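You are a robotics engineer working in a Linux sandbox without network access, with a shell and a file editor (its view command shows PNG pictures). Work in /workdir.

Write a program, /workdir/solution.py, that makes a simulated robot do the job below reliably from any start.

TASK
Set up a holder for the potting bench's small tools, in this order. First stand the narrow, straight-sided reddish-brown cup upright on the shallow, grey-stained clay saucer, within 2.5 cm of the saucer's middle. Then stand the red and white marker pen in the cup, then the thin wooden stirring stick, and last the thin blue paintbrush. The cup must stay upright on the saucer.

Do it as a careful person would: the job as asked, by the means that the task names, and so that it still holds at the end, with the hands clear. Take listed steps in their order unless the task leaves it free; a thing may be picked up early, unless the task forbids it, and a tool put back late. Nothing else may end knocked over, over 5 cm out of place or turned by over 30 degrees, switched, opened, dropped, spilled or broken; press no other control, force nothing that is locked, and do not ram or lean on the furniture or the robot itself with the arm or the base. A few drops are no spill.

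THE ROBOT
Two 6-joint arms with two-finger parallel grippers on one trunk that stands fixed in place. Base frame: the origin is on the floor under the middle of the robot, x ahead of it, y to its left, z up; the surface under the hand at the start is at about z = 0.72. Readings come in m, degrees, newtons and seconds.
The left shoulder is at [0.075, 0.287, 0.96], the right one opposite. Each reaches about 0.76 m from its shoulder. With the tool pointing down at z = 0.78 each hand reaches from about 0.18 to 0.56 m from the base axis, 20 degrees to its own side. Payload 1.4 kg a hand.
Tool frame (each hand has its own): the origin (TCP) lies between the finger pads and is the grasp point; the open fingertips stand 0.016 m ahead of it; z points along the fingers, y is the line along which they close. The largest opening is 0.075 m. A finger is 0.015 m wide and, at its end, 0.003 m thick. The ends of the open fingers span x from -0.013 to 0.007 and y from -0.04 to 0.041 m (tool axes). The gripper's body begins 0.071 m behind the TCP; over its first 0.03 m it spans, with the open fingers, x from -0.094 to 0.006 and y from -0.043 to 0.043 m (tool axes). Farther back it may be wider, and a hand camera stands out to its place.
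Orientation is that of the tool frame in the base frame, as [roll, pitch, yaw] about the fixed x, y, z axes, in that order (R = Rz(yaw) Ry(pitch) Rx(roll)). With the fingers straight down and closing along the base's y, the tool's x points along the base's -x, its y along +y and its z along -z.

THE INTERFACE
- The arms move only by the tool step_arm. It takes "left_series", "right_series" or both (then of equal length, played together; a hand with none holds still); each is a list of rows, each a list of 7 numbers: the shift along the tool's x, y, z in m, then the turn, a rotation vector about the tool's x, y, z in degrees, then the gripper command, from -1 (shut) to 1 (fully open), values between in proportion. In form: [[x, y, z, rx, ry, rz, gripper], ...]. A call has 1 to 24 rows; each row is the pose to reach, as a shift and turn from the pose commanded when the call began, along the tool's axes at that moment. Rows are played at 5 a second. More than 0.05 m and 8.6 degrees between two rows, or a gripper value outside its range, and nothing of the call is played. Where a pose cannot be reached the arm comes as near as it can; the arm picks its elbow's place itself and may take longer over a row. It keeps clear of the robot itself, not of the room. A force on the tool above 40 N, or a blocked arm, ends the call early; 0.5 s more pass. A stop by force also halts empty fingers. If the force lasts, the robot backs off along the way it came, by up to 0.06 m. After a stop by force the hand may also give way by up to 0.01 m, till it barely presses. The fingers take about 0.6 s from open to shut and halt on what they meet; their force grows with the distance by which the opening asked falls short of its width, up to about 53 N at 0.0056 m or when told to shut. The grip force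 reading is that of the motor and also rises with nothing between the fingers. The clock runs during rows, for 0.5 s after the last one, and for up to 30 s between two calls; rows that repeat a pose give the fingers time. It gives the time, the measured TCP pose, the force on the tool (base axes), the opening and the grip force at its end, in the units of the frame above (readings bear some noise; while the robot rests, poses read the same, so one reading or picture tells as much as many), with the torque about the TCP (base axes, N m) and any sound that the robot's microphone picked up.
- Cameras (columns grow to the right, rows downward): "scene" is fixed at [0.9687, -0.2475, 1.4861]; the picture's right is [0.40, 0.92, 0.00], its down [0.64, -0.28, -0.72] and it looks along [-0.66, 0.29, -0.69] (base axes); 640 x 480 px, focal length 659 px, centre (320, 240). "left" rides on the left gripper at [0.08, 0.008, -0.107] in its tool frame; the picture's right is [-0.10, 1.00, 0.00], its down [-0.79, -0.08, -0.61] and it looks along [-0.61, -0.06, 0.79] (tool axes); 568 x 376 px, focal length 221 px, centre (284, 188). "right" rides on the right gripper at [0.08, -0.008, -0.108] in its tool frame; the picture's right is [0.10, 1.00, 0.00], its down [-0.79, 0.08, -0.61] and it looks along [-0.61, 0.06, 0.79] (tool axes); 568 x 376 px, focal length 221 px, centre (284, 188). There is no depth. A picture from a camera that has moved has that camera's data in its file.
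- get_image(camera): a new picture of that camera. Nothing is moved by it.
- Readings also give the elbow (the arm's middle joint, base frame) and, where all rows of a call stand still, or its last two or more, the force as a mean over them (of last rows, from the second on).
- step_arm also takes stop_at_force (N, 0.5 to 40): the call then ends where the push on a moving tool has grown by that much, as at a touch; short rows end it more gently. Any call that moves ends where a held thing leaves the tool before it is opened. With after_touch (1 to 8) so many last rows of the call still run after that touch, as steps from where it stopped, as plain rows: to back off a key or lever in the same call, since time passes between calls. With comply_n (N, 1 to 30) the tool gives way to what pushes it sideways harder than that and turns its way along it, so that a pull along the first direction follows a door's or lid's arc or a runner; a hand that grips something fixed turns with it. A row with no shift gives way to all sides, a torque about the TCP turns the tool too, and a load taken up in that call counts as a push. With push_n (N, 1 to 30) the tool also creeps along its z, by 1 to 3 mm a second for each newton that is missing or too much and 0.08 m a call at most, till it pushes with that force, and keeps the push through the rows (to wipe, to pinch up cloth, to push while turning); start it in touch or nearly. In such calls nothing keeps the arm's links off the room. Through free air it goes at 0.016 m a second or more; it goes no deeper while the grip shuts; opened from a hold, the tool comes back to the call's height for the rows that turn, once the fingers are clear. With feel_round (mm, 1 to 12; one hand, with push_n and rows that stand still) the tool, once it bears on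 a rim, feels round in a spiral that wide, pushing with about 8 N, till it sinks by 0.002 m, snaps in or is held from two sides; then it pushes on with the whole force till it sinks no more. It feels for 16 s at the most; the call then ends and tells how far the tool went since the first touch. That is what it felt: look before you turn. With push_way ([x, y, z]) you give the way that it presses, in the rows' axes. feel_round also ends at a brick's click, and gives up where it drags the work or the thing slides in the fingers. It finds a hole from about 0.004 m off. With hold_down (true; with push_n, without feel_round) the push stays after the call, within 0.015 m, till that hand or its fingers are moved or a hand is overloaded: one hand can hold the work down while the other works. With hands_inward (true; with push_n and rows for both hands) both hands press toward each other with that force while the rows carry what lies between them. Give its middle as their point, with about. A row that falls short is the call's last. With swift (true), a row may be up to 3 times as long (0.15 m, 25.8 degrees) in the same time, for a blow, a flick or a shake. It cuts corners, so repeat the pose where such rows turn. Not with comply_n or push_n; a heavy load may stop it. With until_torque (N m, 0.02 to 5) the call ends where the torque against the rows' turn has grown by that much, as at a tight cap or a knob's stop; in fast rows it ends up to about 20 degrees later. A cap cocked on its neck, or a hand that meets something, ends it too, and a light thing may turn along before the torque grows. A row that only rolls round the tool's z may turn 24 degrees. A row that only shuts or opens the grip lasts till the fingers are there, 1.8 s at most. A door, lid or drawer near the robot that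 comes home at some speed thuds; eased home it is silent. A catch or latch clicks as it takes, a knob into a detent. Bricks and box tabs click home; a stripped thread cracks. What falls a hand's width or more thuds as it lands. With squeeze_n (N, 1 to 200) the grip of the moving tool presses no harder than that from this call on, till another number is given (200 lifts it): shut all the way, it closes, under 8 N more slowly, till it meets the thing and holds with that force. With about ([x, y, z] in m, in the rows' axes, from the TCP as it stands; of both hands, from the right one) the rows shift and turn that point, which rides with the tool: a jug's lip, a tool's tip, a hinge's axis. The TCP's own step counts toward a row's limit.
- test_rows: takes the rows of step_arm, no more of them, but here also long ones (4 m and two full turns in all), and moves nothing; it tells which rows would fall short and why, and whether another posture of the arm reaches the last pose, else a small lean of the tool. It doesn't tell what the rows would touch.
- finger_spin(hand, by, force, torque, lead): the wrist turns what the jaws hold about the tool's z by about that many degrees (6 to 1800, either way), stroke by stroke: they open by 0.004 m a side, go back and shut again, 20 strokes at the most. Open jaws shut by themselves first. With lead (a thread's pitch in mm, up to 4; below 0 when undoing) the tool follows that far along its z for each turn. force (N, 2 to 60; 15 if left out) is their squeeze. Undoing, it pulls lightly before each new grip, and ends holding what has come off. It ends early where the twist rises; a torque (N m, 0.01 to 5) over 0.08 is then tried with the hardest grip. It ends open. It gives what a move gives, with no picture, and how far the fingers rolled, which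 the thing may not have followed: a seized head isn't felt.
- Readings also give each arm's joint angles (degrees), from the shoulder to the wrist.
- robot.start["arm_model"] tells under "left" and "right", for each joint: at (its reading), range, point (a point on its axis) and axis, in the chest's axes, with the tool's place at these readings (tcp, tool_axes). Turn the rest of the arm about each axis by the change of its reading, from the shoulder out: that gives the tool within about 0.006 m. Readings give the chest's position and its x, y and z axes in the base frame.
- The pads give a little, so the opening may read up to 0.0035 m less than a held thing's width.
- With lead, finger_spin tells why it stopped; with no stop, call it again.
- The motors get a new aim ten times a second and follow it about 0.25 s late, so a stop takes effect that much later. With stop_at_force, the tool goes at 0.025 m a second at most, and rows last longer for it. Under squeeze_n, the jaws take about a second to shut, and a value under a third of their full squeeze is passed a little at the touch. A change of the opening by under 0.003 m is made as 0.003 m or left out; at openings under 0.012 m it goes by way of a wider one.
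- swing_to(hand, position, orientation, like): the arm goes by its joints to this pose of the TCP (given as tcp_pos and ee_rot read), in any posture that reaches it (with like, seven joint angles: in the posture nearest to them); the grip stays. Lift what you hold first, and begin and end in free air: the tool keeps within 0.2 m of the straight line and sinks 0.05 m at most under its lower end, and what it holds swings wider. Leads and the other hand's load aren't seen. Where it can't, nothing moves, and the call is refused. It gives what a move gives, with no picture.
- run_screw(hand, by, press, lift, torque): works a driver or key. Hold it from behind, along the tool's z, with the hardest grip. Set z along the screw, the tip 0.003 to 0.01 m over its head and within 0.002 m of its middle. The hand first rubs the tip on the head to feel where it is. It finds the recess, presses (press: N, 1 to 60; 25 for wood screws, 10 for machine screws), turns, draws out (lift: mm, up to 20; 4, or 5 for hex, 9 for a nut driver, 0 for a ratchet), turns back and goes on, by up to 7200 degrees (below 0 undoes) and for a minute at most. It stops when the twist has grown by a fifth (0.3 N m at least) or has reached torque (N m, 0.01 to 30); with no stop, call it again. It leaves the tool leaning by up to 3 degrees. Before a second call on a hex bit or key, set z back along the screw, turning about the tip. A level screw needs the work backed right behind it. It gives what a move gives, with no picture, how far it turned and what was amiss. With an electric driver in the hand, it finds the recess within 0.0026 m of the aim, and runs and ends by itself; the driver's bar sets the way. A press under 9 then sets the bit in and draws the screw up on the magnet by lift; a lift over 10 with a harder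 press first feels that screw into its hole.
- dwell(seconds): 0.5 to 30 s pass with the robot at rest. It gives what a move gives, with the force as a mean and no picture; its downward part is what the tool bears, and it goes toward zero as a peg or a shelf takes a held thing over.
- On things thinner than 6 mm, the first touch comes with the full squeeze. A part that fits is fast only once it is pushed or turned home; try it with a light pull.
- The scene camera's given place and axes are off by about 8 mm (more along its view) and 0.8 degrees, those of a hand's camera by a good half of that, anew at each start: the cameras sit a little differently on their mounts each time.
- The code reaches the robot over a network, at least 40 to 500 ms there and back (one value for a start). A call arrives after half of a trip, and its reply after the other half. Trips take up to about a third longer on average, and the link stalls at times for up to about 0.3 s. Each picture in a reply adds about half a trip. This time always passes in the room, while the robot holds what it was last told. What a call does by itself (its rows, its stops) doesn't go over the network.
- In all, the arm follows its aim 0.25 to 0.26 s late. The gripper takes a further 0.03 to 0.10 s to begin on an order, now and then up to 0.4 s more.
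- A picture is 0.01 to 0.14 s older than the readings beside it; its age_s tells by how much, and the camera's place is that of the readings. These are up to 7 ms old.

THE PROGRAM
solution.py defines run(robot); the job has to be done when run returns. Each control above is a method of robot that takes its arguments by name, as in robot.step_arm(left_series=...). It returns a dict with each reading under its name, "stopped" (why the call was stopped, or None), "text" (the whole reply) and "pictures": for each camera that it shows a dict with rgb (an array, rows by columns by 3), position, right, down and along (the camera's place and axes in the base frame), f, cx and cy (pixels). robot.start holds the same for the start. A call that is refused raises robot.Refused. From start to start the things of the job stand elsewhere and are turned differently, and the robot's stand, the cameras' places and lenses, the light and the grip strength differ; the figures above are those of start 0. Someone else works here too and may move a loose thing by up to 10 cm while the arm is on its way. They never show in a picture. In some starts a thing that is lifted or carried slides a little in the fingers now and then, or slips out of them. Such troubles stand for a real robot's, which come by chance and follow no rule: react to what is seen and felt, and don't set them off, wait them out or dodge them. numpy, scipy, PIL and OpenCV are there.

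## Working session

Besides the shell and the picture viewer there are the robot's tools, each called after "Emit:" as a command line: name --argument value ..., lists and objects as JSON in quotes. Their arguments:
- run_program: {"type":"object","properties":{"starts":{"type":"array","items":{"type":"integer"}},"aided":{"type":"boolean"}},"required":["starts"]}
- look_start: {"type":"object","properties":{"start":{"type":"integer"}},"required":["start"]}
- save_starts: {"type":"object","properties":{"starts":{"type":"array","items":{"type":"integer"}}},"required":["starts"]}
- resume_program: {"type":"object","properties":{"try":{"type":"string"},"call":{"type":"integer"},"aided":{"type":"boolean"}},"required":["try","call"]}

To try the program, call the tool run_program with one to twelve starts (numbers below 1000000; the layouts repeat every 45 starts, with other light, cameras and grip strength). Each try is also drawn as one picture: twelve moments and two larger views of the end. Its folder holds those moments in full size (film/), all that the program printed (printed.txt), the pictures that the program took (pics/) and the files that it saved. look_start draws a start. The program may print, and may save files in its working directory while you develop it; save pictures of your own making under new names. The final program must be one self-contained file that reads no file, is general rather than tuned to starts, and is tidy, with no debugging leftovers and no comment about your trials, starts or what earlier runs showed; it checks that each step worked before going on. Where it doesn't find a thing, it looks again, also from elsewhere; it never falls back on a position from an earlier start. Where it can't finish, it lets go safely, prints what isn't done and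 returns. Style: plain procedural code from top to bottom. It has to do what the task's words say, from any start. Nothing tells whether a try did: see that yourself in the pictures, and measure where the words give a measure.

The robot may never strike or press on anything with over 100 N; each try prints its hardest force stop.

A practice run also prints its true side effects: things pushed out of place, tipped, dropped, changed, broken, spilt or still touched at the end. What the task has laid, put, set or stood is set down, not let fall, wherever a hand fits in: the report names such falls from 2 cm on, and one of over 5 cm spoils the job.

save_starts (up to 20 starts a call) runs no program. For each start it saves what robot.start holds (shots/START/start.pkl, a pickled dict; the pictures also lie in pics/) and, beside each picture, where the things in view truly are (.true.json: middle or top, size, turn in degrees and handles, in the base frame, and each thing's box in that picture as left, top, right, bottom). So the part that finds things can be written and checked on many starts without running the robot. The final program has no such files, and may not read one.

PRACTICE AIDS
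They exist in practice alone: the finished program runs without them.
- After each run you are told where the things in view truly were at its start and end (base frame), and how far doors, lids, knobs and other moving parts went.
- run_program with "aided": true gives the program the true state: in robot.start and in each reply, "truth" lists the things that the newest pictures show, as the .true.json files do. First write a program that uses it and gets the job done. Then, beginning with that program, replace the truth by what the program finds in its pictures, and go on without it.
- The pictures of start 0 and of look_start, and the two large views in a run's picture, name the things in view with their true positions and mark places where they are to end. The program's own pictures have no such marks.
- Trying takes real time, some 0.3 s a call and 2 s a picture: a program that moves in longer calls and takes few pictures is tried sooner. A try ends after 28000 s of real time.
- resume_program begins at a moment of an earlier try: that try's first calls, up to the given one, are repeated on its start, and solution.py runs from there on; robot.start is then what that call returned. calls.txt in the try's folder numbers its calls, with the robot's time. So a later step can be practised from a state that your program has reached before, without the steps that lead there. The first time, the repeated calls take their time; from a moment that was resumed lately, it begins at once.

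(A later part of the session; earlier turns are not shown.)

Emit:
run_program --starts '[608,609,610,611,612,613,614,615]' --aided true

```text
start 608: the program ran to its end; ended at 416 s after 143 calls; force stops 0; side effects: none; picture: runs/020_start608/film.png
truly, at the start (base frame, m): stick cup middle [0.705, 0.029, 0.76], turned 31.0 degrees; clay saucer middle [0.502, 0.017, 0.73], turned 122.0 degrees; marker pen middle [0.389, -0.1, 0.729], turned -124.0 degrees; stirring stick middle [0.615, 0.206, 0.724], turned -135.0 degrees; art brush middle [0.349, 0.139, 0.725], turned 38.0 degrees; rubber stamp middle [0.456, -0.194, 0.759], turned -144.0 degrees; ink pad middle [0.403, -0.318, 0.728], turned -135.0 degrees; dial middle [0.548, -0.286, 0.768], turned to 0.0 degrees (shut 0.0, open 355.0); kitchen timer middle [0.548, -0.286, 0.737], turned -135.0 degrees; index card middle [0.269, -0.403, 0.721], turned -128.0 degrees
truly, at the end (base frame, m): stick cup middle [0.505, 0.02, 0.765], turned 30.0 degrees; clay saucer middle [0.502, 0.017, 0.73], turned 122.0 degrees; marker pen middle [0.389, -0.1, 0.729], turned -124.0 degrees; stirring stick middle [0.615, 0.206, 0.724], turned -135.0 degrees; art brush middle [0.349, 0.139, 0.725], turned 38.0 degrees; index card middle [0.269, -0.403, 0.721], turned -128.0 degrees; ink pad middle [0.403, -0.318, 0.728], turned -135.0 degrees; sponge middle [0.156, -0.509, 0.736]; rubber stamp middle [0.456, -0.194, 0.759], turned -144.0 degrees; mixing beaker middle [0.354, -0.566, 0.775], turned -135.0 degrees; dial middle [0.548, -0.286, 0.768], turned to 0.0 degrees (shut 0.0, open 355.0); kitchen timer middle [0.548, -0.286, 0.737], turned -135.0 degrees
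truly, parts that move: dial turns from 0 (shut) to 355 (open) degrees: 0 at the start, 0 to 0 on the way, 0 at the end; desk fan vanes turns from 0 (shut) to 180 (open) degrees: 0 at the start, 0 to 0 on the way, 0 at the end; desk fan speed dial turns from 0 (shut) to 120 (open) degrees: 0 at the start, 0 to 0 on the way, 0 at the end; bench scale tare button slides from 0 (shut) to 2 (open) mm: -0 at the start, -0 to -0 on the way, -0 at the end; thermostat dial turns from 0 (shut) to 180 (open) degrees: 0 at the start, 0 to 0 on the way, 0 at the end; plant mister trigger turns from 0 (shut) to 20 (open) degrees: -0 at the start, -0 to -0 on the way, -0 at the end
[46] SCENARIO gap 1.0
[50] Interrupted: SCENARIO cup toppled toward -32 (wanted -32) at [472. 230.].
[79] ENDS lying q0.58 rev=True mouth az -33: s24 s23 bottom: l-23 l-34 l-23 l-20 l-25
[143] SCENARIO cup done
[143] END calls 143 sim 416s real 997s cpu 172s peak 307MB

start 609: the program ran to its end; ended at 1938 s after 594 calls; force stops 0; side effects: stick pot tipped; picture: runs/020_start609/film.png
truly, at the start (base frame, m): stick cup middle [0.667, -0.012, 0.76], turned 122.0 degrees; clay saucer middle [0.549, 0.082, 0.73], turned 121.0 degrees; marker pen middle [0.433, -0.114, 0.729], turned 19.0 degrees; stirring stick middle [0.615, 0.205, 0.724], turned -135.0 degrees; art brush middle [0.345, 0.011, 0.725], turned 104.0 degrees; mixing beaker middle [0.354, -0.566, 0.775], turned -135.0 degrees; index card middle [0.269, -0.403, 0.721], turned -128.0 degrees; sponge middle [0.156, -0.509, 0.736]; ink pad middle [0.403, -0.318, 0.728], turned -135.0 degrees; desk fan vanes middle [0.669, -0.492, 0.985], turned to 0.0 degrees (shut 0.0, open 180.0); dial middle [0.548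, -0.286, 0.768], turned to 0.0 degrees (shut 0.0, open 355.0); rubber stamp middle [0.456, -0.194, 0.759], turned -144.0 degrees; desk fan middle [0.648, -0.527, 0.919], turned 149.0 degrees; kitchen timer middle [0.548, -0.286, 0.737], turned -135.0 degrees
truly, at the end (base frame, m): stick cup middle [0.552, 0.069, 0.754], turned -148.0 degrees; clay saucer middle [0.549, 0.082, 0.73], turned 121.0 degrees; marker pen middle [0.433, -0.114, 0.729], turned 19.0 degrees; stirring stick middle [0.615, 0.205, 0.724], turned -135.0 degrees; art brush middle [0.345, 0.011, 0.725], turned 104.0 degrees; index card middle [0.269, -0.403, 0.721], turned -128.0 degrees; ink pad middle [0.403, -0.318, 0.728], turned -135.0 degrees; sponge middle [0.156, -0.509, 0.736]; rubber stamp middle [0.456, -0.194, 0.759], turned -144.0 degrees; mixing beaker middle [0.354, -0.566, 0.775], turned -135.0 degrees; dial middle [0.548, -0.286, 0.768], turned to 0.0 degrees (shut 0.0, open 355.0); kitchen timer middle [0.548, -0.286, 0.737], turned -135.0 degrees
truly, parts that move: desk fan vanes turns from 0 (shut) to 180 (open) degrees: 0 at the start, 0 to 0 on the way, 0 at the end; dial turns from 0 (shut) to 355 (open) degrees: 0 at the start, 0 to 0 on the way, 0 at the end; desk fan speed dial turns from 0 (shut) to 120 (open) degrees: 0 at the start, 0 to 0 on the way, 0 at the end; bench scale tare button slides from 0 (shut) to 2 (open) mm: -0 at the start, -0 to -0 on the way, -0 at the end; thermostat dial turns from 0 (shut) to 180 (open) degrees: 0 at the start, 0 to 0 on the way, 0 at the end
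owhere to be seen.
[109] ENDS propped q0.36 rev=True mouth az 118: l-77 l31 r52 r43 s2 bottom:
[109] Interrupted: the cup is nowhere to be seen.
[137] ENDS lying q0.28 rev=True mouth az 36: bottom: s-15 l-35 l-38 l-22 r-34 r-38 r-23 r-36 s-15
[137] Interrupted: the cup is nowhere to be seen.
[163] ENDS lying q0.27 rev=True mouth az 37: bottom: s-15 l-41 l-41 l-25 r-31 r-32 r-37 r-21 s-16
[163] Interrupted: the cup is nowhere to be seen.
[191] Interrupted: the cup is nowhere to be seen.
[219] ENDS lying q0.28 rev=True mouth az 28: bottom: l-33 l-39 l-18 r-24 r-29
[219] Interrupted: the cup is nowhere to be seen.
[245] ENDS propped q0.38 rev=False mouth az -78: bottom: s-8 l-61 l-23 l16 l32 l-52 r45 r28 s-7
[245] Interrupted: the cup is nowhere to be seen.
[273] ENDS propped q0.40 rev=False mouth az -70: bottom: l-67 l-7 l13 l57 l-35 l-54 r53 r39 r51
[277] Interrupted: the cup is not to be seen where it should be.
[312] ENDS lying q0.30 rev=True mouth az 38: bottom: s-12 l-37 l-42 l-23 r-34 r-40 r-25 s-13
[312] Interrupted: the cup is nowhere to be seen.
[333] Interrupted: the right arm stopped: it fell short.
[360] ENDS lying q0.26 rev=True mouth az 31: bottom: l-36 l-21 l-23 r-31 r-36 r-7
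[360] Interrupted: the cup is nowhere to be seen.
[386] ENDS propped q0.32 rev=True mouth az 79: s-23 l-31 l15 l56 r31 r30 r43 s-24 bottom:
[386] Interrupted: the cup is nowhere to be seen.
[416] ENDS lying q0.26 rev=True mouth az 26: bottom: l-33 l-44 l-20 l-18 r-24 r-37
[416] Interrupted: the cup is nowhere to be seen.
[442] ENDS lying q0.24 rev=True mouth az 37: bottom: s-15 l-37 l-38 l-18 r-23 r-39 r-22 s-14
[442] Interrupted: the cup is nowhere to be seen.
[469] ENDS propped q0.36 rev=False mouth az -79: bottom: s-18 l-68 l20 l25 l29 l-42 l-52 r42 r40 r53 s-18
[469] Interrupted: the cup is nowhere to be seen.
[499] ENDS propped q0.36 rev=False mouth az -77: bottom: s-4 l-73 l22 l40 l-59 r33 r51 s-4
[499] Interrupted: the cup is nowhere to be seen.
[525] ENDS propped q0.38 rev=False mouth az -79: bottom: s-10 l-57 l-5 l34 l19 l-40 r37 r45 r45 s-10
[525] Interrupted: the cup is nowhere to be seen.
[553] ENDS lying q0.24 rev=True mouth az 37: bottom: s-15 l-35 l-37 l-19 r-43 s-15
[553] Interrupted: the cup is nowhere to be seen.
[581] ENDS propped q0.43 rev=False mouth az -63: bottom: s-1 l-58 l1 l43 l-51 r40 r41 r33
[590] Interrupted: the fingers missed the cup.
[594] Not in place: cup, marker, stick, brush.
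[594] END calls 594 sim 1938s real 3934s cpu 856s peak 319MB

start 610: the program ran to its end; ended at 360 s after 121 calls; force stops 0; side effects: none; picture: runs/020_start610/film.png
truly, at the start (base frame, m): stick cup middle [0.512, -0.202, 0.76], turned 17.0 degrees; clay saucer middle [0.53, 0.014, 0.73], turned 143.0 degrees; marker pen middle [0.261, -0.121, 0.729], turned -6.0 degrees; stirring stick middle [0.544, 0.135, 0.724], turned -135.0 degrees; art brush middle [0.39, 0.068, 0.725], turned -132.0 degrees; index card middle [0.198, -0.474, 0.721], turned -128.0 degrees; mixing beaker middle [0.283, -0.636, 0.775], turned -135.0 degrees; ink pad middle [0.332, -0.389, 0.728], turned -135.0 degrees; sponge middle [0.085, -0.58, 0.736]; dial middle [0.477, -0.357, 0.768], turned to 0.0 degrees (shut 0.0, open 355.0); rubber stamp middle [0.385, -0.265, 0.759], turned -144.0 degrees; kitchen timer middle [0.477, -0.357, 0.737], turned -135.0 degrees; desk fan middle [0.577, -0.598, 0.919], turned 149.0 degrees; desk fan speed dial middle [0.614, -0.538, 0.767], turned to 0.0 degrees (shut 0.0, open 120.0)
truly, at the end (base frame, m): stick cup middle [0.53, 0.015, 0.765], turned -3.0 degrees; clay saucer middle [0.53, 0.014, 0.73], turned 143.0 degrees; marker pen middle [0.261, -0.121, 0.729], turned -6.0 degrees; stirring stick middle [0.544, 0.135, 0.724], turned -135.0 degrees; art brush middle [0.39, 0.068, 0.725], turned -132.0 degrees; ink pad middle [0.332, -0.389, 0.728], turned -135.0 degrees; rubber stamp middle [0.385, -0.265, 0.759], turned -144.0 degrees; index card middle [0.198, -0.474, 0.721], turned -128.0 degrees; dial middle [0.477, -0.357, 0.768], turned to 0.0 degrees (shut 0.0, open 355.0); kitchen timer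 middle [0.477, -0.357, 0.737], turned -135.0 degrees; sponge middle [0.085, -0.58, 0.736]; mixing beaker middle [0.283, -0.636, 0.775], turned -135.0 degrees
truly, parts that move: dial turns from 0 (shut) to 355 (open) degrees: 0 at the start, 0 to 0 on the way, 0 at the end; desk fan speed dial turns from 0 (shut) to 120 (open) degrees: 0 at the start, 0 to 0 on the way, 0 at the end; bench scale tare button slides from 0 (shut) to 2 (open) mm: -0 at the start, -0 to -0 on the way, -0 at the end; desk fan vanes turns from 0 (shut) to 180 (open) degrees: 0 at the start, 0 to 0 on the way, 0 at the end; thermostat dial turns from 0 (shut) to 180 (open) degrees: 0 at the start, 0 to 0 on the way, 0 at the end; printer print key slides from 0 (shut) to 4 (open) mm: -0 at the start, -0 to -0 on the way, -0 at the end
[45] SCENARIO gap 1.0
[50] Interrupted: SCENARIO cup toppled toward -71 (wanted -75) at [407. -66.].
[77] ENDS lying q0.54 rev=True mouth az -72: r42 bottom: l-17 l-15 l-17 l-17 r-17
[121] SCENARIO cup done
[121] END calls 121 sim 359s real 827s cpu 144s peak 304MB

start 611: the program ran to its end; ended at 427 s after 140 calls; force stops 0; side effects: none; picture: runs/020_start611/film.png
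truly, at the start (base frame, m): stick cup middle [0.722, -0.153, 0.76], turned -112.0 degrees; clay saucer middle [0.585, 0.01, 0.73], turned -21.0 degrees; marker pen middle [0.429, -0.079, 0.729], turned -123.0 degrees; stirring stick middle [0.615, 0.135, 0.724], turned -135.0 degrees; art brush middle [0.259, -0.079, 0.725], turned 64.0 degrees; rubber stamp middle [0.456, -0.265, 0.759], turned -144.0 degrees; ink pad middle [0.403, -0.389, 0.728], turned -135.0 degrees; dial middle [0.548, -0.357, 0.768], turned to 0.0 degrees (shut 0.0, open 355.0); index card middle [0.269, -0.474, 0.721], turned -128.0 degrees; kitchen timer middle [0.548, -0.357, 0.737], turned -135.0 degrees
truly, at the end (base frame, m): stick cup middle [0.586, 0.012, 0.765], turned -99.0 degrees; clay saucer middle [0.585, 0.01, 0.73], turned -20.0 degrees; marker pen middle [0.429, -0.079, 0.729], turned -123.0 degrees; stirring stick middle [0.615, 0.135, 0.724], turned -135.0 degrees; art brush middle [0.259, -0.079, 0.725], turned 64.0 degrees; index card middle [0.269, -0.474, 0.721], turned -128.0 degrees; ink pad middle [0.403, -0.389, 0.728], turned -135.0 degrees; rubber stamp middle [0.456, -0.265, 0.759], turned -144.0 degrees; sponge middle [0.156, -0.58, 0.736]; dial middle [0.548, -0.357, 0.768], turned to 0.0 degrees (shut 0.0, open 355.0); mixing beaker middle [0.354, -0.636, 0.775], turned -135.0 degrees; kitchen timer middle [0.548, -0.357, 0.737], turned -135.0 degrees
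truly, parts that move: dial turns from 0 (shut) to 355 (open) degrees: 0 at the start, 0 to 0 on the way, 0 at the end; bench scale tare button slides from 0 (shut) to 2 (open) mm: -0 at the start, -0 to -0 on the way, -0 at the end; desk fan vanes turns from 0 (shut) to 180 (open) degrees: 0 at the start, 0 to 0 on the way, 0 at the end; desk fan speed dial turns from 0 (shut) to 120 (open) degrees: 0 at the start, 0 to 0 on the way, 0 at the end; thermostat dial turns from 0 (shut) to 180 (open) degrees: 0 at the start, 0 to 0 on the way, 0 at the end; printer power key slides from 0 (shut) to 4 (open) mm: -0 at the start, -0 to -0 on the way, -0 at the end; printer print key slides from 0 (shut) to 4 (open) mm: -0 at the start, -0 to -0 on the way, -0 at the end
[46] SCENARIO gap 1.0
[51] Interrupted: SCENARIO cup toppled toward 67 (wanted 61) at [ 502. -195.].
[80] ENDS lying q0.64 rev=False mouth az 69: s71 s72 bottom: r-14 r-16
[140] SCENARIO cup done
[140] END calls 140 sim 426s real 997s cpu 162s peak 305MB

start 612: the program ran to its end; ended at 745 s after 236 calls; force stops 0; side effects: none; picture: runs/020_start612/film.png
truly, at the start (base frame, m): stick cup middle [0.465, -0.154, 0.76], turned -131.0 degrees; clay saucer middle [0.48, 0.158, 0.73], turned -41.0 degrees; marker pen middle [0.377, -0.049, 0.729], turned -94.0 degrees; stirring stick middle [0.579, 0.17, 0.724], turned -135.0 degrees; art brush middle [0.231, 0.011, 0.725], turned 70.0 degrees; mixing beaker middle [0.318, -0.601, 0.775], turned -135.0 degrees; index card middle [0.233, -0.438, 0.721], turned -128.0 degrees; ink pad middle [0.368, -0.353, 0.728], turned -135.0 degrees; dial middle [0.513, -0.322, 0.768], turned to 0.0 degrees (shut 0.0, open 355.0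); rubber stamp middle [0.421, -0.23, 0.759], turned -144.0 degrees; desk fan vanes middle [0.634, -0.527, 0.985], turned to 0.0 degrees (shut 0.0, open 180.0); kitchen timer middle [0.513, -0.322, 0.737], turned -135.0 degrees; desk fan middle [0.613, -0.563, 0.919], turned 149.0 degrees
truly, at the end (base frame, m): stick cup middle [0.48, 0.159, 0.765], turned -38.0 degrees; clay saucer middle [0.48, 0.158, 0.73], turned -41.0 degrees; marker pen middle [0.377, -0.049, 0.729], turned -94.0 degrees; stirring stick middle [0.579, 0.17, 0.724], turned -135.0 degrees; art brush middle [0.231, 0.011, 0.725], turned 70.0 degrees; index card middle [0.233, -0.438, 0.721], turned -128.0 degrees; ink pad middle [0.368, -0.353, 0.728], turned -135.0 degrees; rubber stamp middle [0.421, -0.23, 0.759], turned -144.0 degrees; dial middle [0.513, -0.322, 0.768], turned to 0.0 degrees (shut 0.0, open 355.0); mixing beaker middle [0.318, -0.601, 0.775], turned -135.0 degrees; kitchen timer middle [0.513, -0.322, 0.737], turned -135.0 degrees
truly, parts that move: dial turns from 0 (shut) to 355 (open) degrees: 0 at the start, 0 to 0 on the way, 0 at the end; desk fan vanes turns from 0 (shut) to 180 (open) degrees: 0 at the start, 0 to 0 on the way, 0 at the end; bench scale tare button slides from 0 (shut) to 2 (open) mm: -0 at the start, -0 to -0 on the way, -0 at the end; desk fan speed dial turns from 0 (shut) to 120 (open) degrees: 0 at the start, 0 to 0 on the way, 0 at the end
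[47] SCENARIO gap 0.02
[53] Interrupted: SCENARIO cup toppled toward 84 (wanted 87) at [481. 139.].
[83] ENDS lying q0.24 rev=False mouth az 89: l28 bottom:
[83] Interrupted: the cup is nowhere to be seen.
[111] ENDS lying q0.21 rev=False mouth az -150: l27 l-4 bottom:
[111] Interrupted: the cup is nowhere to be seen.
[140] ENDS lying q0.27 rev=False mouth az -152: l29 l-2 bottom:
[140] Interrupted: the cup is nowhere to be seen.
[168] ENDS lying q0.26 rev=True mouth az 21: bottom: l-7 l-15 l14
[168] Interrupted: the cup is nowhere to be seen.
[195] ENDS propped q0.45 rev=True mouth az 85: l48 l45 bottom: s-16 r-7 r-1 r-1 r-8 s-16
[236] SCENARIO cup done
[236] END calls 236 sim 744s real 1602s cpu 304s peak 307MB

start 613: the program ran to its end; ended at 395 s after 123 calls; force stops 0; side effects: none; picture: runs/020_start613/film.png
truly, at the start (base frame, m): stick cup middle [0.619, -0.234, 0.76], turned 35.0 degrees; clay saucer middle [0.567, -0.007, 0.73], turned -37.0 degrees; marker pen middle [0.369, -0.163, 0.729], turned -71.0 degrees; stirring stick middle [0.615, 0.135, 0.724], turned -135.0 degrees; art brush middle [0.334, 0.024, 0.725], turned 31.0 degrees; rubber stamp middle [0.456, -0.265, 0.759], turned -144.0 degrees; ink pad middle [0.403, -0.389, 0.728], turned -135.0 degrees; dial middle [0.548, -0.357, 0.768], turned to 0.0 degrees (shut 0.0, open 355.0); kitchen timer middle [0.548, -0.357, 0.737], turned -135.0 degrees; index card middle [0.269, -0.474, 0.721], turned -128.0 degrees
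truly, at the end (base frame, m): stick cup middle [0.567, -0.006, 0.765], turned 80.0 degrees; clay saucer middle [0.567, -0.007, 0.73], turned -37.0 degrees; marker pen middle [0.369, -0.163, 0.729], turned -71.0 degrees; stirring stick middle [0.615, 0.135, 0.724], turned -135.0 degrees; art brush middle [0.334, 0.024, 0.725], turned 31.0 degrees; index card middle [0.269, -0.474, 0.721], turned -128.0 degrees; ink pad middle [0.403, -0.389, 0.728], turned -135.0 degrees; rubber stamp middle [0.454, -0.27, 0.759], turned -144.0 degrees; sponge middle [0.156, -0.58, 0.736]; dial middle [0.548, -0.357, 0.768], turned to 0.0 degrees (shut 0.0, open 355.0); mixing beaker middle [0.354, -0.636, 0.775], turned -135.0 degrees; kitchen timer middle [0.548, -0.357, 0.737], turned -135.0 degrees
truly, parts that move: dial turns from 0 (shut) to 355 (open) degrees: 0 at the start, 0 to 0 on the way, 0 at the end; bench scale tare button slides from 0 (shut) to 2 (open) mm: -0 at the start, -0 to -0 on the way, -0 at the end; desk fan vanes turns from 0 (shut) to 180 (open) degrees: 0 at the start, 0 to 0 on the way, 0 at the end; desk fan speed dial turns from 0 (shut) to 120 (open) degrees: 0 at the start, 0 to 0 on the way, 0 at the end; printer print key slides from 0 (shut) to 4 (open) mm: -0 at the start, -0 to -0 on the way, -0 at the end; printer power key slides from 0 (shut) to 4 (open) mm: -0 at the start, -0 to -0 on the way, -0 at the end; thermostat dial turns from 0 (shut) to 180 (open) degrees: 0 at the start, 0 to 0 on the way, 0 at the end
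[45] SCENARIO gap 0.11
[51] Interrupted: SCENARIO cup toppled toward 134 (wanted 103) at [ 589. -115.].
[81] ENDS lying q0.59 rev=False mouth az 148: r46 r5 r33 bottom: s-14 s-14
[123] SCENARIO cup done
[123] END calls 123 sim 395s real 908s cpu 139s peak 295MB

start 614: the program ran to its end; ended at 330 s after 120 calls; force stops 0; side effects: none; picture: runs/020_start614/film.png
truly, at the start (base frame, m): stick cup middle [0.614, -0.091, 0.76], turned 61.0 degrees; clay saucer middle [0.559, 0.097, 0.73], turned 134.0 degrees; marker pen middle [0.404, -0.026, 0.729], turned -116.0 degrees; stirring stick middle [0.615, 0.206, 0.724], turned -135.0 degrees; art brush middle [0.263, 0.0, 0.725], turned -102.0 degrees; mixing beaker middle [0.354, -0.566, 0.775], turned -135.0 degrees; index card middle [0.269, -0.403, 0.721], turned -128.0 degrees; sponge middle [0.156, -0.509, 0.736]; ink pad middle [0.403, -0.318, 0.728], turned -135.0 degrees; dial middle [0.548, -0.286, 0.768], turned to 0.0 degrees (shut 0.0, open 355.0); rubber stamp middle [0.456, -0.194, 0.759], turned -144.0 degrees; desk fan vanes middle [0.67, -0.492, 0.985], turned to 0.0 degrees (shut 0.0, open 180.0); kitchen timer middle [0.548, -0.286, 0.737], turned -135.0 degrees; desk fan middle [0.648, -0.527, 0.919], turned 149.0 degrees
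truly, at the end (base frame, m): stick cup middle [0.565, 0.095, 0.765], turned 132.0 degrees; clay saucer middle [0.559, 0.097, 0.73], turned 134.0 degrees; marker pen middle [0.404, -0.026, 0.729], turned -116.0 degrees; stirring stick middle [0.615, 0.206, 0.724], turned -135.0 degrees; art brush middle [0.263, 0.0, 0.725], turned -102.0 degrees; index card middle [0.269, -0.403, 0.721], turned -128.0 degrees; ink pad middle [0.403, -0.318, 0.728], turned -135.0 degrees; sponge middle [0.156, -0.509, 0.736]; rubber stamp middle [0.46, -0.201, 0.759], turned -145.0 degrees; mixing beaker middle [0.354, -0.566, 0.775], turned -135.0 degrees; dial middle [0.548, -0.286, 0.768], turned to 0.0 degrees (shut 0.0, open 355.0); kitchen timer middle [0.548, -0.286, 0.737], turned -135.0 degrees
truly, parts that move: dial turns from 0 (shut) to 355 (open) degrees: 0 at the start, 0 to 0 on the way, 0 at the end; desk fan vanes turns from 0 (shut) to 180 (open) degrees: 0 at the start, 0 to 0 on the way, 0 at the end; bench scale tare button slides from 0 (shut) to 2 (open) mm: -0 at the start, -0 to -0 on the way, -0 at the end; desk fan speed dial turns from 0 (shut) to 120 (open) degrees: 0 at the start, 0 to 0 on the way, 0 at the end; printer print key slides from 0 (shut) to 4 (open) mm: -0 at the start, -0 to -0 on the way, -0 at the end; thermostat dial turns from 0 (shut) to 180 (open) degrees: 0 at the start, 0 to 0 on the way, 0 at the end; printer power key slides from 0 (shut) to 4 (open) mm: -0 at the start, -0 to -0 on the way, -0 at the end
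[48] SCENARIO gap 1.0
[53] Interrupted: SCENARIO cup toppled toward 64 (wanted 48) at [ 449. -140.].
[120] SCENARIO cup done
[120] END calls 120 sim 330s real 773s cpu 136s peak 307MB

start 615: the program ran to its end; ended at 370 s after 126 calls; force stops 0; side effects: none; picture: runs/020_start615/film.png
truly, at the start (base frame, m): stick cup middle [0.681, -0.155, 0.76], turned -118.0 degrees; clay saucer middle [0.516, 0.076, 0.73], turned -145.0 degrees; marker pen middle [0.471, -0.143, 0.729], turned 143.0 degrees; stirring stick middle [0.615, 0.135, 0.724], turned -135.0 degrees; art brush middle [0.334, -0.001, 0.725], turned 109.0 degrees; index card middle [0.269, -0.474, 0.721], turned -128.0 degrees; sponge middle [0.156, -0.58, 0.736]; mixing beaker middle [0.354, -0.636, 0.775], turned -135.0 degrees; ink pad middle [0.403, -0.389, 0.728], turned -135.0 degrees; rubber stamp middle [0.456, -0.265, 0.759], turned -144.0 degrees; dial middle [0.548, -0.357, 0.768], turned to 0.0 degrees (shut 0.0, open 355.0); kitchen timer middle [0.548, -0.357, 0.737], turned -135.0 degrees; desk fan vanes middle [0.669, -0.562, 0.985], turned to 0.0 degrees (shut 0.0, open 180.0)
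truly, at the end (base frame, m): stick cup middle [0.524, 0.077, 0.765], turned 174.0 degrees; clay saucer middle [0.516, 0.076, 0.73], turned -145.0 degrees; marker pen middle [0.471, -0.143, 0.729], turned 143.0 degrees; stirring stick middle [0.615, 0.135, 0.724], turned -135.0 degrees; art brush middle [0.334, -0.001, 0.725], turned 109.0 degrees; index card middle [0.269, -0.474, 0.721], turned -128.0 degrees; ink pad middle [0.403, -0.389, 0.728], turned -135.0 degrees; rubber stamp middle [0.456, -0.265, 0.759], turned -144.0 degrees; sponge middle [0.156, -0.58, 0.736]; dial middle [0.548, -0.357, 0.768], turned to 0.0 degrees (shut 0.0, open 355.0); mixing beaker middle [0.354, -0.636, 0.775], turned -135.0 degrees; kitchen timer middle [0.548, -0.357, 0.737], turned -135.0 degrees
truly, parts that move: dial turns from 0 (shut) to 355 (open) degrees: 0 at the start, 0 to 0 on the way, 0 at the end; desk fan vanes turns from 0 (shut) to 180 (open) degrees: 0 at the start, 0 to 0 on the way, 0 at the end; bench scale tare button slides from 0 (shut) to 2 (open) mm: -0 at the start, -0 to -0 on the way, -0 at the end; desk fan speed dial turns from 0 (shut) to 120 (open) degrees: 0 at the start, 0 to 0 on the way, 0 at the end; printer print key slides from 0 (shut) to 4 (open) mm: -0 at the start, -0 to -0 on the way, -0 at the end; thermostat dial turns from 0 (shut) to 180 (open) degrees: 0 at the start, 0 to 0 on the way, 0 at the end
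[48] SCENARIO gap 0.05
[53] Interrupted: SCENARIO cup toppled toward 153 (wanted 126) at [544.  34.].
[85] ENDS lying q0.50 rev=False mouth az 146: l47 l46 l45 l65 r46 bottom: s-19 s-17
[126] SCENARIO cup done
[126] END calls 126 sim 370s real 891s cpu 152s peak 301MB
```

```bash
cd /workdir && wc -l src/* && cat dev/build.sh && cat src/30_things.py
```

```text
  139 src/00_head.py
   92 src/10_pics.py
  161 src/20_bench.py
  257 src/30_things.py
  127 src/40_room.py
  112 src/50_motion.py
  244 src/60_plan.py
  324 src/70_job.py
 1456 total
#!/bin/bash
cd /workdir; cat src/[0-9]*.py > solution.py
if [ "$1" != final ]; then cat dev/hook.py >> solution.py; fi
python3 -c "import ast;ast.parse(open('solution.py').read())" && wc -l solution.py


# ---------------------------------------------------------------- finding things

def sides(start, end, radii, count, channel, weight=1.0):
    """Outline samples (height, radius, angle, channel, weight) along both sides of a round body."""
    return [(start + (end - start) * k, np.interp(k, (0, 1), radii), angle, channel, weight)
            for k in (np.arange(count) + 0.5) / count for angle in (0, np.pi)]


def arc(height, radius, first, last, count, channel, weight=1.0):
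    """Outline samples on a circle; 90 degrees is where it bulges toward the top in a picture."""
    return [(height, radius, angle * DEG, channel, weight) for angle in np.linspace(first, last, count)]


def shape(length, radius, tint, tint_at, outline):
    outline = np.array(outline, np.float32)
    outline[:, 4] /= np.abs(outline[:, 4]).sum()
    return Record(length=length, radius=radius, tint=tint, tint_at=tint_at, outline=outline.T)


CUP_BORE, CUP_FLOOR, SAUCER_FLOOR = 0.026, 0.005, 0.005
SHAPES = {
    "cup": shape(0.08, 0.03, CLAY, 0.05,
                 sides(0.005, 0.078, (0.03, 0.03), 8, CLAY) + arc(0.079, 0.03, 15, 165, 7, CLAY, 0.6)
                 + arc(0.001, 0.029, 200, 340, 7, CLAY, 0.7) + arc(0.08, CUP_BORE, 10, 350, 18, LIGHT, -1)
                 + arc(0.08, 0.03, 15, 345, 12, LIGHT, 0.5)),
    "saucer": shape(0.02, 0.07, CLAY, 0.01,
                    arc(0.02, 0.07, -20, 200, 24, CLAY) + arc(0.02, 0.07, 210, 330, 10, CLAY, 0.3)
                    + arc(0.02, 0.07, 205, 335, 12, LIGHT, 0.7)),
    "marker": shape(0.135, 0.009, RED, 0.022,
                    sides(0.003, 0.044, (0.009, 0.009), 5, RED) + sides(0.05, 0.126, (0.0085, 0.0085), 7, WHITE, 0.8)
                    + sides(0.129, 0.135, (0.007, 0.007), 1, RED) + arc(0.001, 0.007, 240, 300, 3, RED)
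                    + arc(0.135, 0.006, 60, 120, 3, RED)),
    "stick": shape(0.181, 0.004, WOOD, 0.09,
                   sides(0, 0.181, (0.004, 0.004), 16, WOOD) + arc(0, 0.003, 270, 270, 1, WOOD, 3)
                   + arc(0.181, 0.003, 90, 90, 1, WOOD, 3)),
    "brush": shape(0.225, 0.0045, BLUE, 0.09,
                   sides(0, 0.13, (0.0017, 0.0045), 11, BLUE) + sides(0.13, 0.165, (0.0045, 0.0037), 4, BLUE)
                   + sides(0.199, 0.217, (0.003, 0.002), 2, WOOD) + arc(0, 0.001, 270, 270, 1, BLUE, 2)
                   + arc(0.165, 0.001, 90, 90, 1, BLUE, 4)),
}
RODS = ("marker", "stick", "brush")
CUP_DEPTH = SHAPES["cup"].length - CUP_FLOOR
SEEN, FOUND = 0.22, 0.38  # least quality of a fit where a thing is expected, and anywhere else


def ends(name, thing):
    return thing.foot + np.outer([0, SHAPES[name].length], thing.axis)


def outline_score(name, foot, axis, view, blur, sunk=0.0):
    """How well each pose's outline parts the thing's colours from the rest, from 0 to about 1.

    The lowest part of the thing, as far as it is sunk in another, does not count.
    """
    height, radius, angle, channel, weight = SHAPES[name].outline
    weight = weight * (height * axis[:, 2:] - np.minimum(SHAPES[name].length * axis[:, 2:], 0) > sunk - 1e-4)
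    foot, axis = ((foot - view.t) @ view.R).astype(np.float32), (axis @ view.R).astype(np.float32)
    middle = foot + axis * (SHAPES[name].length / 2)
    sight, across = unit(middle), unit(np.cross(axis, middle))
    endwise = dot(axis, sight)[:, None]
    upward = unit(axis - endwise * sight)
    bulge = np.cross(axis, across)
    bulge *= np.where(dot(bulge, upward) < 0, -1, 1).astype(np.float32)[:, None]
    cos, sin = np.cos(angle), np.sin(angle)
    is_side = np.abs(sin) < 1e-3
    tangent = 1 / np.sqrt(np.maximum(1 - (radius / np.maximum(np.abs(dot(foot, bulge)), 1e-3)[:, None]) ** 2, 0.5))
    sideways = radius * cos * np.where(is_side, tangent, 1)
    flat_cos = cos * (np.abs(endwise) + 0.05)
    step = (1.3 + 1.2 * blur) * middle[:, 2:] / view.f
    pair = []
    for reach in (-np.minimum(step, np.where(is_side, radius, 1)), step):
        reach = reach / np.hypot(flat_cos, sin)
        x, y, z = (foot[:, i, None] + height * axis[:, i, None] + (sideways + reach * flat_cos) * across[:, i, None]
                   + radius * sin * bulge[:, i, None] + reach * sin * upward[:, i, None] for i in range(3))
        scale = view.f / np.maximum(z, 1e-4)
        pair.append(read_maps(view, np.dstack([x * scale, y * scale]) + view.centre, channel, blur))
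    inside, outside = pair
    contrast = np.where(channel == LIGHT, np.clip(2.5 * (inside - outside), -1, 1),
                        inside - np.where(channel == CLAY, 1, 1.4) * outside)
    return dot(np.nan_to_num(contrast), weight) / np.maximum(np.abs(weight).sum(1), 0.3)


def fit(name, state, views, to_pose, starts, spread, penalty, keep, sunk=0.0):
    """The pose to_pose(x) that fits all views best, searched from the most promising starts."""
    def score(x, blur):
        foot, axis = to_pose(x)
        return sum(outline_score(name, foot, axis, view, blur, sunk) for view in views) - penalty(x)

    coarse = 2 if name in RODS else 1
    rough = in_batches(lambda x: score(x, coarse), starts, 1000)
    found = []
    for _ in range(keep):
        x = starts[np.argmax(rough)]
        found.append(climb(score, x, spread, (coarse, coarse, 1, 1, 0, 0, 0)))
        rough[norm((starts - x) / spread) < 3] = -np.inf
    x, total = climb(score, max(found, key=lambda f: f[1])[0], 0.4 * np.array(spread), (1, 0, 0, 0, 0))
    foot, axis = to_pose(x[None])
    scores = [outline_score(name, foot, axis, view, 0, sunk)[0] for view in views]
    return Record(foot=foot[0], axis=axis[0], state=state, total=total, quality=max(scores), eye=views[np.argmax(scores)].t)


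def fit_near(name, state, views, to_pose, x, doubt, spread):
    """The best pose within about that doubt of x; what the views leave open stays as it is."""
    starts = x + RNG.normal(size=(3000, len(x))) * doubt * RNG.uniform(0.3, 2, (3000, 1))
    return fit(name, state, views, to_pose, starts, spread, lambda y: 0.02 * np.log1p(((y - x) / doubt) ** 2).sum(1), 2)


def tinted_spots(name, views, height, count):
    """Random points on a level plane: those that show the thing's main colour in a view, and a thin scatter of others."""
    spots = [MAP[WORK_AREA][::5000] + (height - BENCH) * UP]
    for view in views:
        tint = from_bytes(view.maps[0, SHAPES[name].tint])
        if name in RODS:
            tint = tint - cv2.GaussianBlur(tint, (0, 0), 10)
        points = back_project(view, np.argwhere(tint > 0.3)[:, ::-1], height)
        spots.append(points[on_map(WORK_AREA, points)])
    spots = np.unique(np.round(np.concatenate(spots) / 0.002), axis=0) * 0.002
    return spots[RNG.integers(len(spots), size=count)]


def find_lying(name, views, near=None, azimuths=(-np.pi, np.pi)):
    """A thing that lies on the bench, close to a pose or anywhere, pointing between those azimuths."""
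    body, spread = SHAPES[name], [0.005, 0.005, 0.04]

    def to_pose(x):
        axis = heading(x[:, 2])
        return np.c_[x[:, :2], np.full(len(x), BENCH + body.radius)] - body.tint_at * axis, axis

    if near:
        x = np.r_[(near.foot + body.tint_at * near.axis)[:2], azimuth(near.axis)]
        return fit_near(name, "lying", views, to_pose, x, [0.004, 0.004, 0.03], spread)
    starts = np.c_[tinted_spots(name, views, BENCH + body.radius, 30000)[:, :2], RNG.uniform(*azimuths, 30000)]
    return fit(name, "lying", views, to_pose, starts, spread, lambda x: 0, 6)


def find_standing(name, views, saucer=None, near=None):
    """The cup or the saucer, upright, anywhere or close to a pose."""
    def to_pose(x):
        on_saucer = norm(x - saucer.foot[:2]) < 0.05 if saucer else np.zeros(len(x))
        return np.c_[x, BENCH + SAUCER_FLOOR * on_saucer], np.tile(UP, (len(x), 1))

    if near:
        return fit_near(name, "standing", views, to_pose, near.foot[:2], [0.006, 0.006], [0.004, 0.004])
    starts = tinted_spots(name, views, BENCH + SHAPES[name].tint_at, 12000)[:, :2]
    starts = starts + RNG.normal(size=starts.shape) * SHAPES[name].radius / 3
    return fit(name, "standing", views, to_pose, starts, [0.004, 0.004], lambda x: 0, 4)


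def find_propped(name, views, flat):
    """A thing that rests on other things, from the flat pose that looks like it in one view."""
    body = SHAPES[name]
    anchor = flat.foot + body.tint_at * flat.axis
    sight = unit(flat.eye - anchor)
    frame = triad(flat.axis, sight)

    def to_pose(x):
        axis = turn(x[:, 3:] @ frame[:, 1:].T) @ flat.axis
        return anchor + x[:, :1] * axis + x[:, 1:2] * sight + x[:, 2:3] * frame[:, 2] - body.tint_at * axis, axis

    def penalty(x):
        foot, axis = to_pose(x)
        lowest = foot[:, 2] + np.minimum(body.length * axis[:, 2], 0) - body.radius * norm(axis[:, :2]) - BENCH
        return 0.1 * len(views) ** 0.5 + 60 * np.maximum(-lowest - 0.002, 0) + 2 * np.maximum(lowest, 0)

    starts = RNG.uniform([-0.02, 0, -0.002, -0.02, -1.2], [0.02, 0.12, 0.002, 0.02, 1.2], (12000, 5))
    starts[::2] *= [1, 0.3, 1, 1, 0.3]
    return fit(name, "propped", views, to_pose, starts, [0.005, 0.004, 0.002, 0.02, 0.05], penalty, 3)


def find_in_cup(name, views, cup):
    """A rod that stands in the cup either way up, from the part that shows above the rim."""
    body = SHAPES[name]

    def to_pose(x):
        foot = cup.foot + np.c_[x[:, :2], CUP_FLOOR + np.abs(x[:, 4])]
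        axis = unit(np.c_[x[:, 2:4] - x[:, :2], CUP_DEPTH - np.abs(x[:, 4])])
        flip = x[:, 5:] > 0
        return foot + flip * body.length * axis, np.where(flip, -axis, axis)

    def penalty(x):
        outside = np.maximum(np.maximum(norm(x[:, :2]), norm(x[:, 2:4])) + body.radius - CUP_BORE - 0.002, 0)
        return 60 * outside + 8 * np.abs(x[:, 4])

    offsets = heading(RNG.uniform(0, 2 * np.pi, (4000, 2)))[..., :2] * RNG.uniform(0, 1, (4000, 2, 1)) ** 0.3
    starts = np.c_[offsets.reshape(-1, 4) * (CUP_BORE - body.radius), np.zeros(4000), RNG.choice([-1, 1], 4000)]
    return fit(name, "in cup", views, to_pose, starts, [0.004] * 4 + [0.002, 0.01], penalty, 4, CUP_DEPTH + 0.003)


def find_close(name, views, thing, pivot, across, sunk=0.0):
    """A thing close to a pose; most likely it has slid along itself or swung about the line across through the pivot."""
    frame = triad(thing.axis, across)

    def to_pose(x):
        swing = turn(x[:, 3:] @ frame[:, 1:].T)
        return pivot + swing @ (thing.foot - pivot) + x[:, :3] @ frame.T, swing @ thing.axis

    doubt = np.array([0.006, 0.003, 0.003, 0.08 if name in RODS else 0.02, 0.02])
    firm = np.array([0, 1, 1, name not in RODS, 1])
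    starts = RNG.normal(size=(6000, 5)) * doubt * RNG.uniform(0.3, [3, 1.5, 1.5, 3, 1.5], (6000, 5))
    starts[::3, 0] = RNG.uniform(-0.05, 0.05, 2000)
    return fit(name, thing.state, views, to_pose, starts, [0.004, 0.002, 0.002, 0.03, 0.015],
               lambda x: 0.02 * np.log1p((x / doubt) ** 2).sum(1) + 0.01 * (x / doubt) ** 2 @ firm, 3, sunk)


def is_reversed(cup, views):
    """Whether a tipped cup's foot is in fact its mouth: the mouth darkens toward the top, the flat bottom toward the bench."""
    fan = heading(np.linspace(-50, 50, 7) * DEG) @ triad(cup.axis, UP)[:, [1, 2, 0]].T
    probes, vote = np.multiply.outer([0.019, 0.012, -0.012, -0.019], fan), 0
    for view, (end, way) in product(views, zip(ends("cup", cup), (-1, 1))):
        facing, pixels = way * cup.axis @ unit(view.t - end), project(view, end + probes)
        if facing > 0.25 and read_maps(view, pixels, CLAY, 0).min() > 0.3:
            upper, lower = read_maps(view, pixels, LIGHT, 0).reshape(2, -1).mean(1)
            vote += way * facing * (lower - upper - 0.03)
    return vote < 0


def find_anywhere(w, name, views):
    """The best fit of a thing in any state that it can be in, or None if it is not to be seen."""
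    cup, found = w.things.get("cup"), []
    if name not in RODS:
        found.append(find_standing(name, views, w.things.get("saucer") if name == "cup" else None))
    elif cup and cup.state == "standing":
        found.append(find_in_cup(name, views, cup))
    if name != "saucer":
        found.append(find_lying(name, views))
        propped = find_propped(name, views, found[-1])
        if ends(name, propped)[:, 2].max() > BENCH + SHAPES[name].radius + 0.008:
            found.append(propped)
    best = max(found, key=lambda thing: thing.total)
    if name == "cup" and best.state != "standing" and is_reversed(best, views):
        best.foot, best.axis = ends(name, best)[1], -best.axis
    return best if best.quality > FOUND else None


def is_seen(name, found):
    """Whether a fit is good enough where the thing is expected. A held or tipped cup may hide its mouth, so less will do."""
    return found.quality > (SEEN / 2 if name == "cup" and found.state != "standing" else SEEN)


def find_again(w, name, views):
    """A thing where it was, or where someone has put it since, or None if it is not to be seen."""
    old = w.things[name]
    if old.state == "in cup":
        near = elsewhere = find_in_cup(name, views, w.things["cup"])
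    elif old.state == "propped":
        near = elsewhere = find_close(name, views, old, ends(name, old).mean(0), np.cross(old.axis, UP))
    elif old.state == "lying":
        same_way_round = azimuth(old.axis) + np.array([-np.pi, np.pi]) / 2
        near, elsewhere = find_lying(name, views, old), find_lying(name, views, azimuths=same_way_round)
    else:
        saucer = w.things["saucer"] if name == "cup" else None
        near, elsewhere = find_standing(name, views, saucer, old), find_standing(name, views, saucer)
    if elsewhere.quality > FOUND and elsewhere.total > near.total + 0.1:
        return elsewhere
    return near if is_seen(name, near) else None
```

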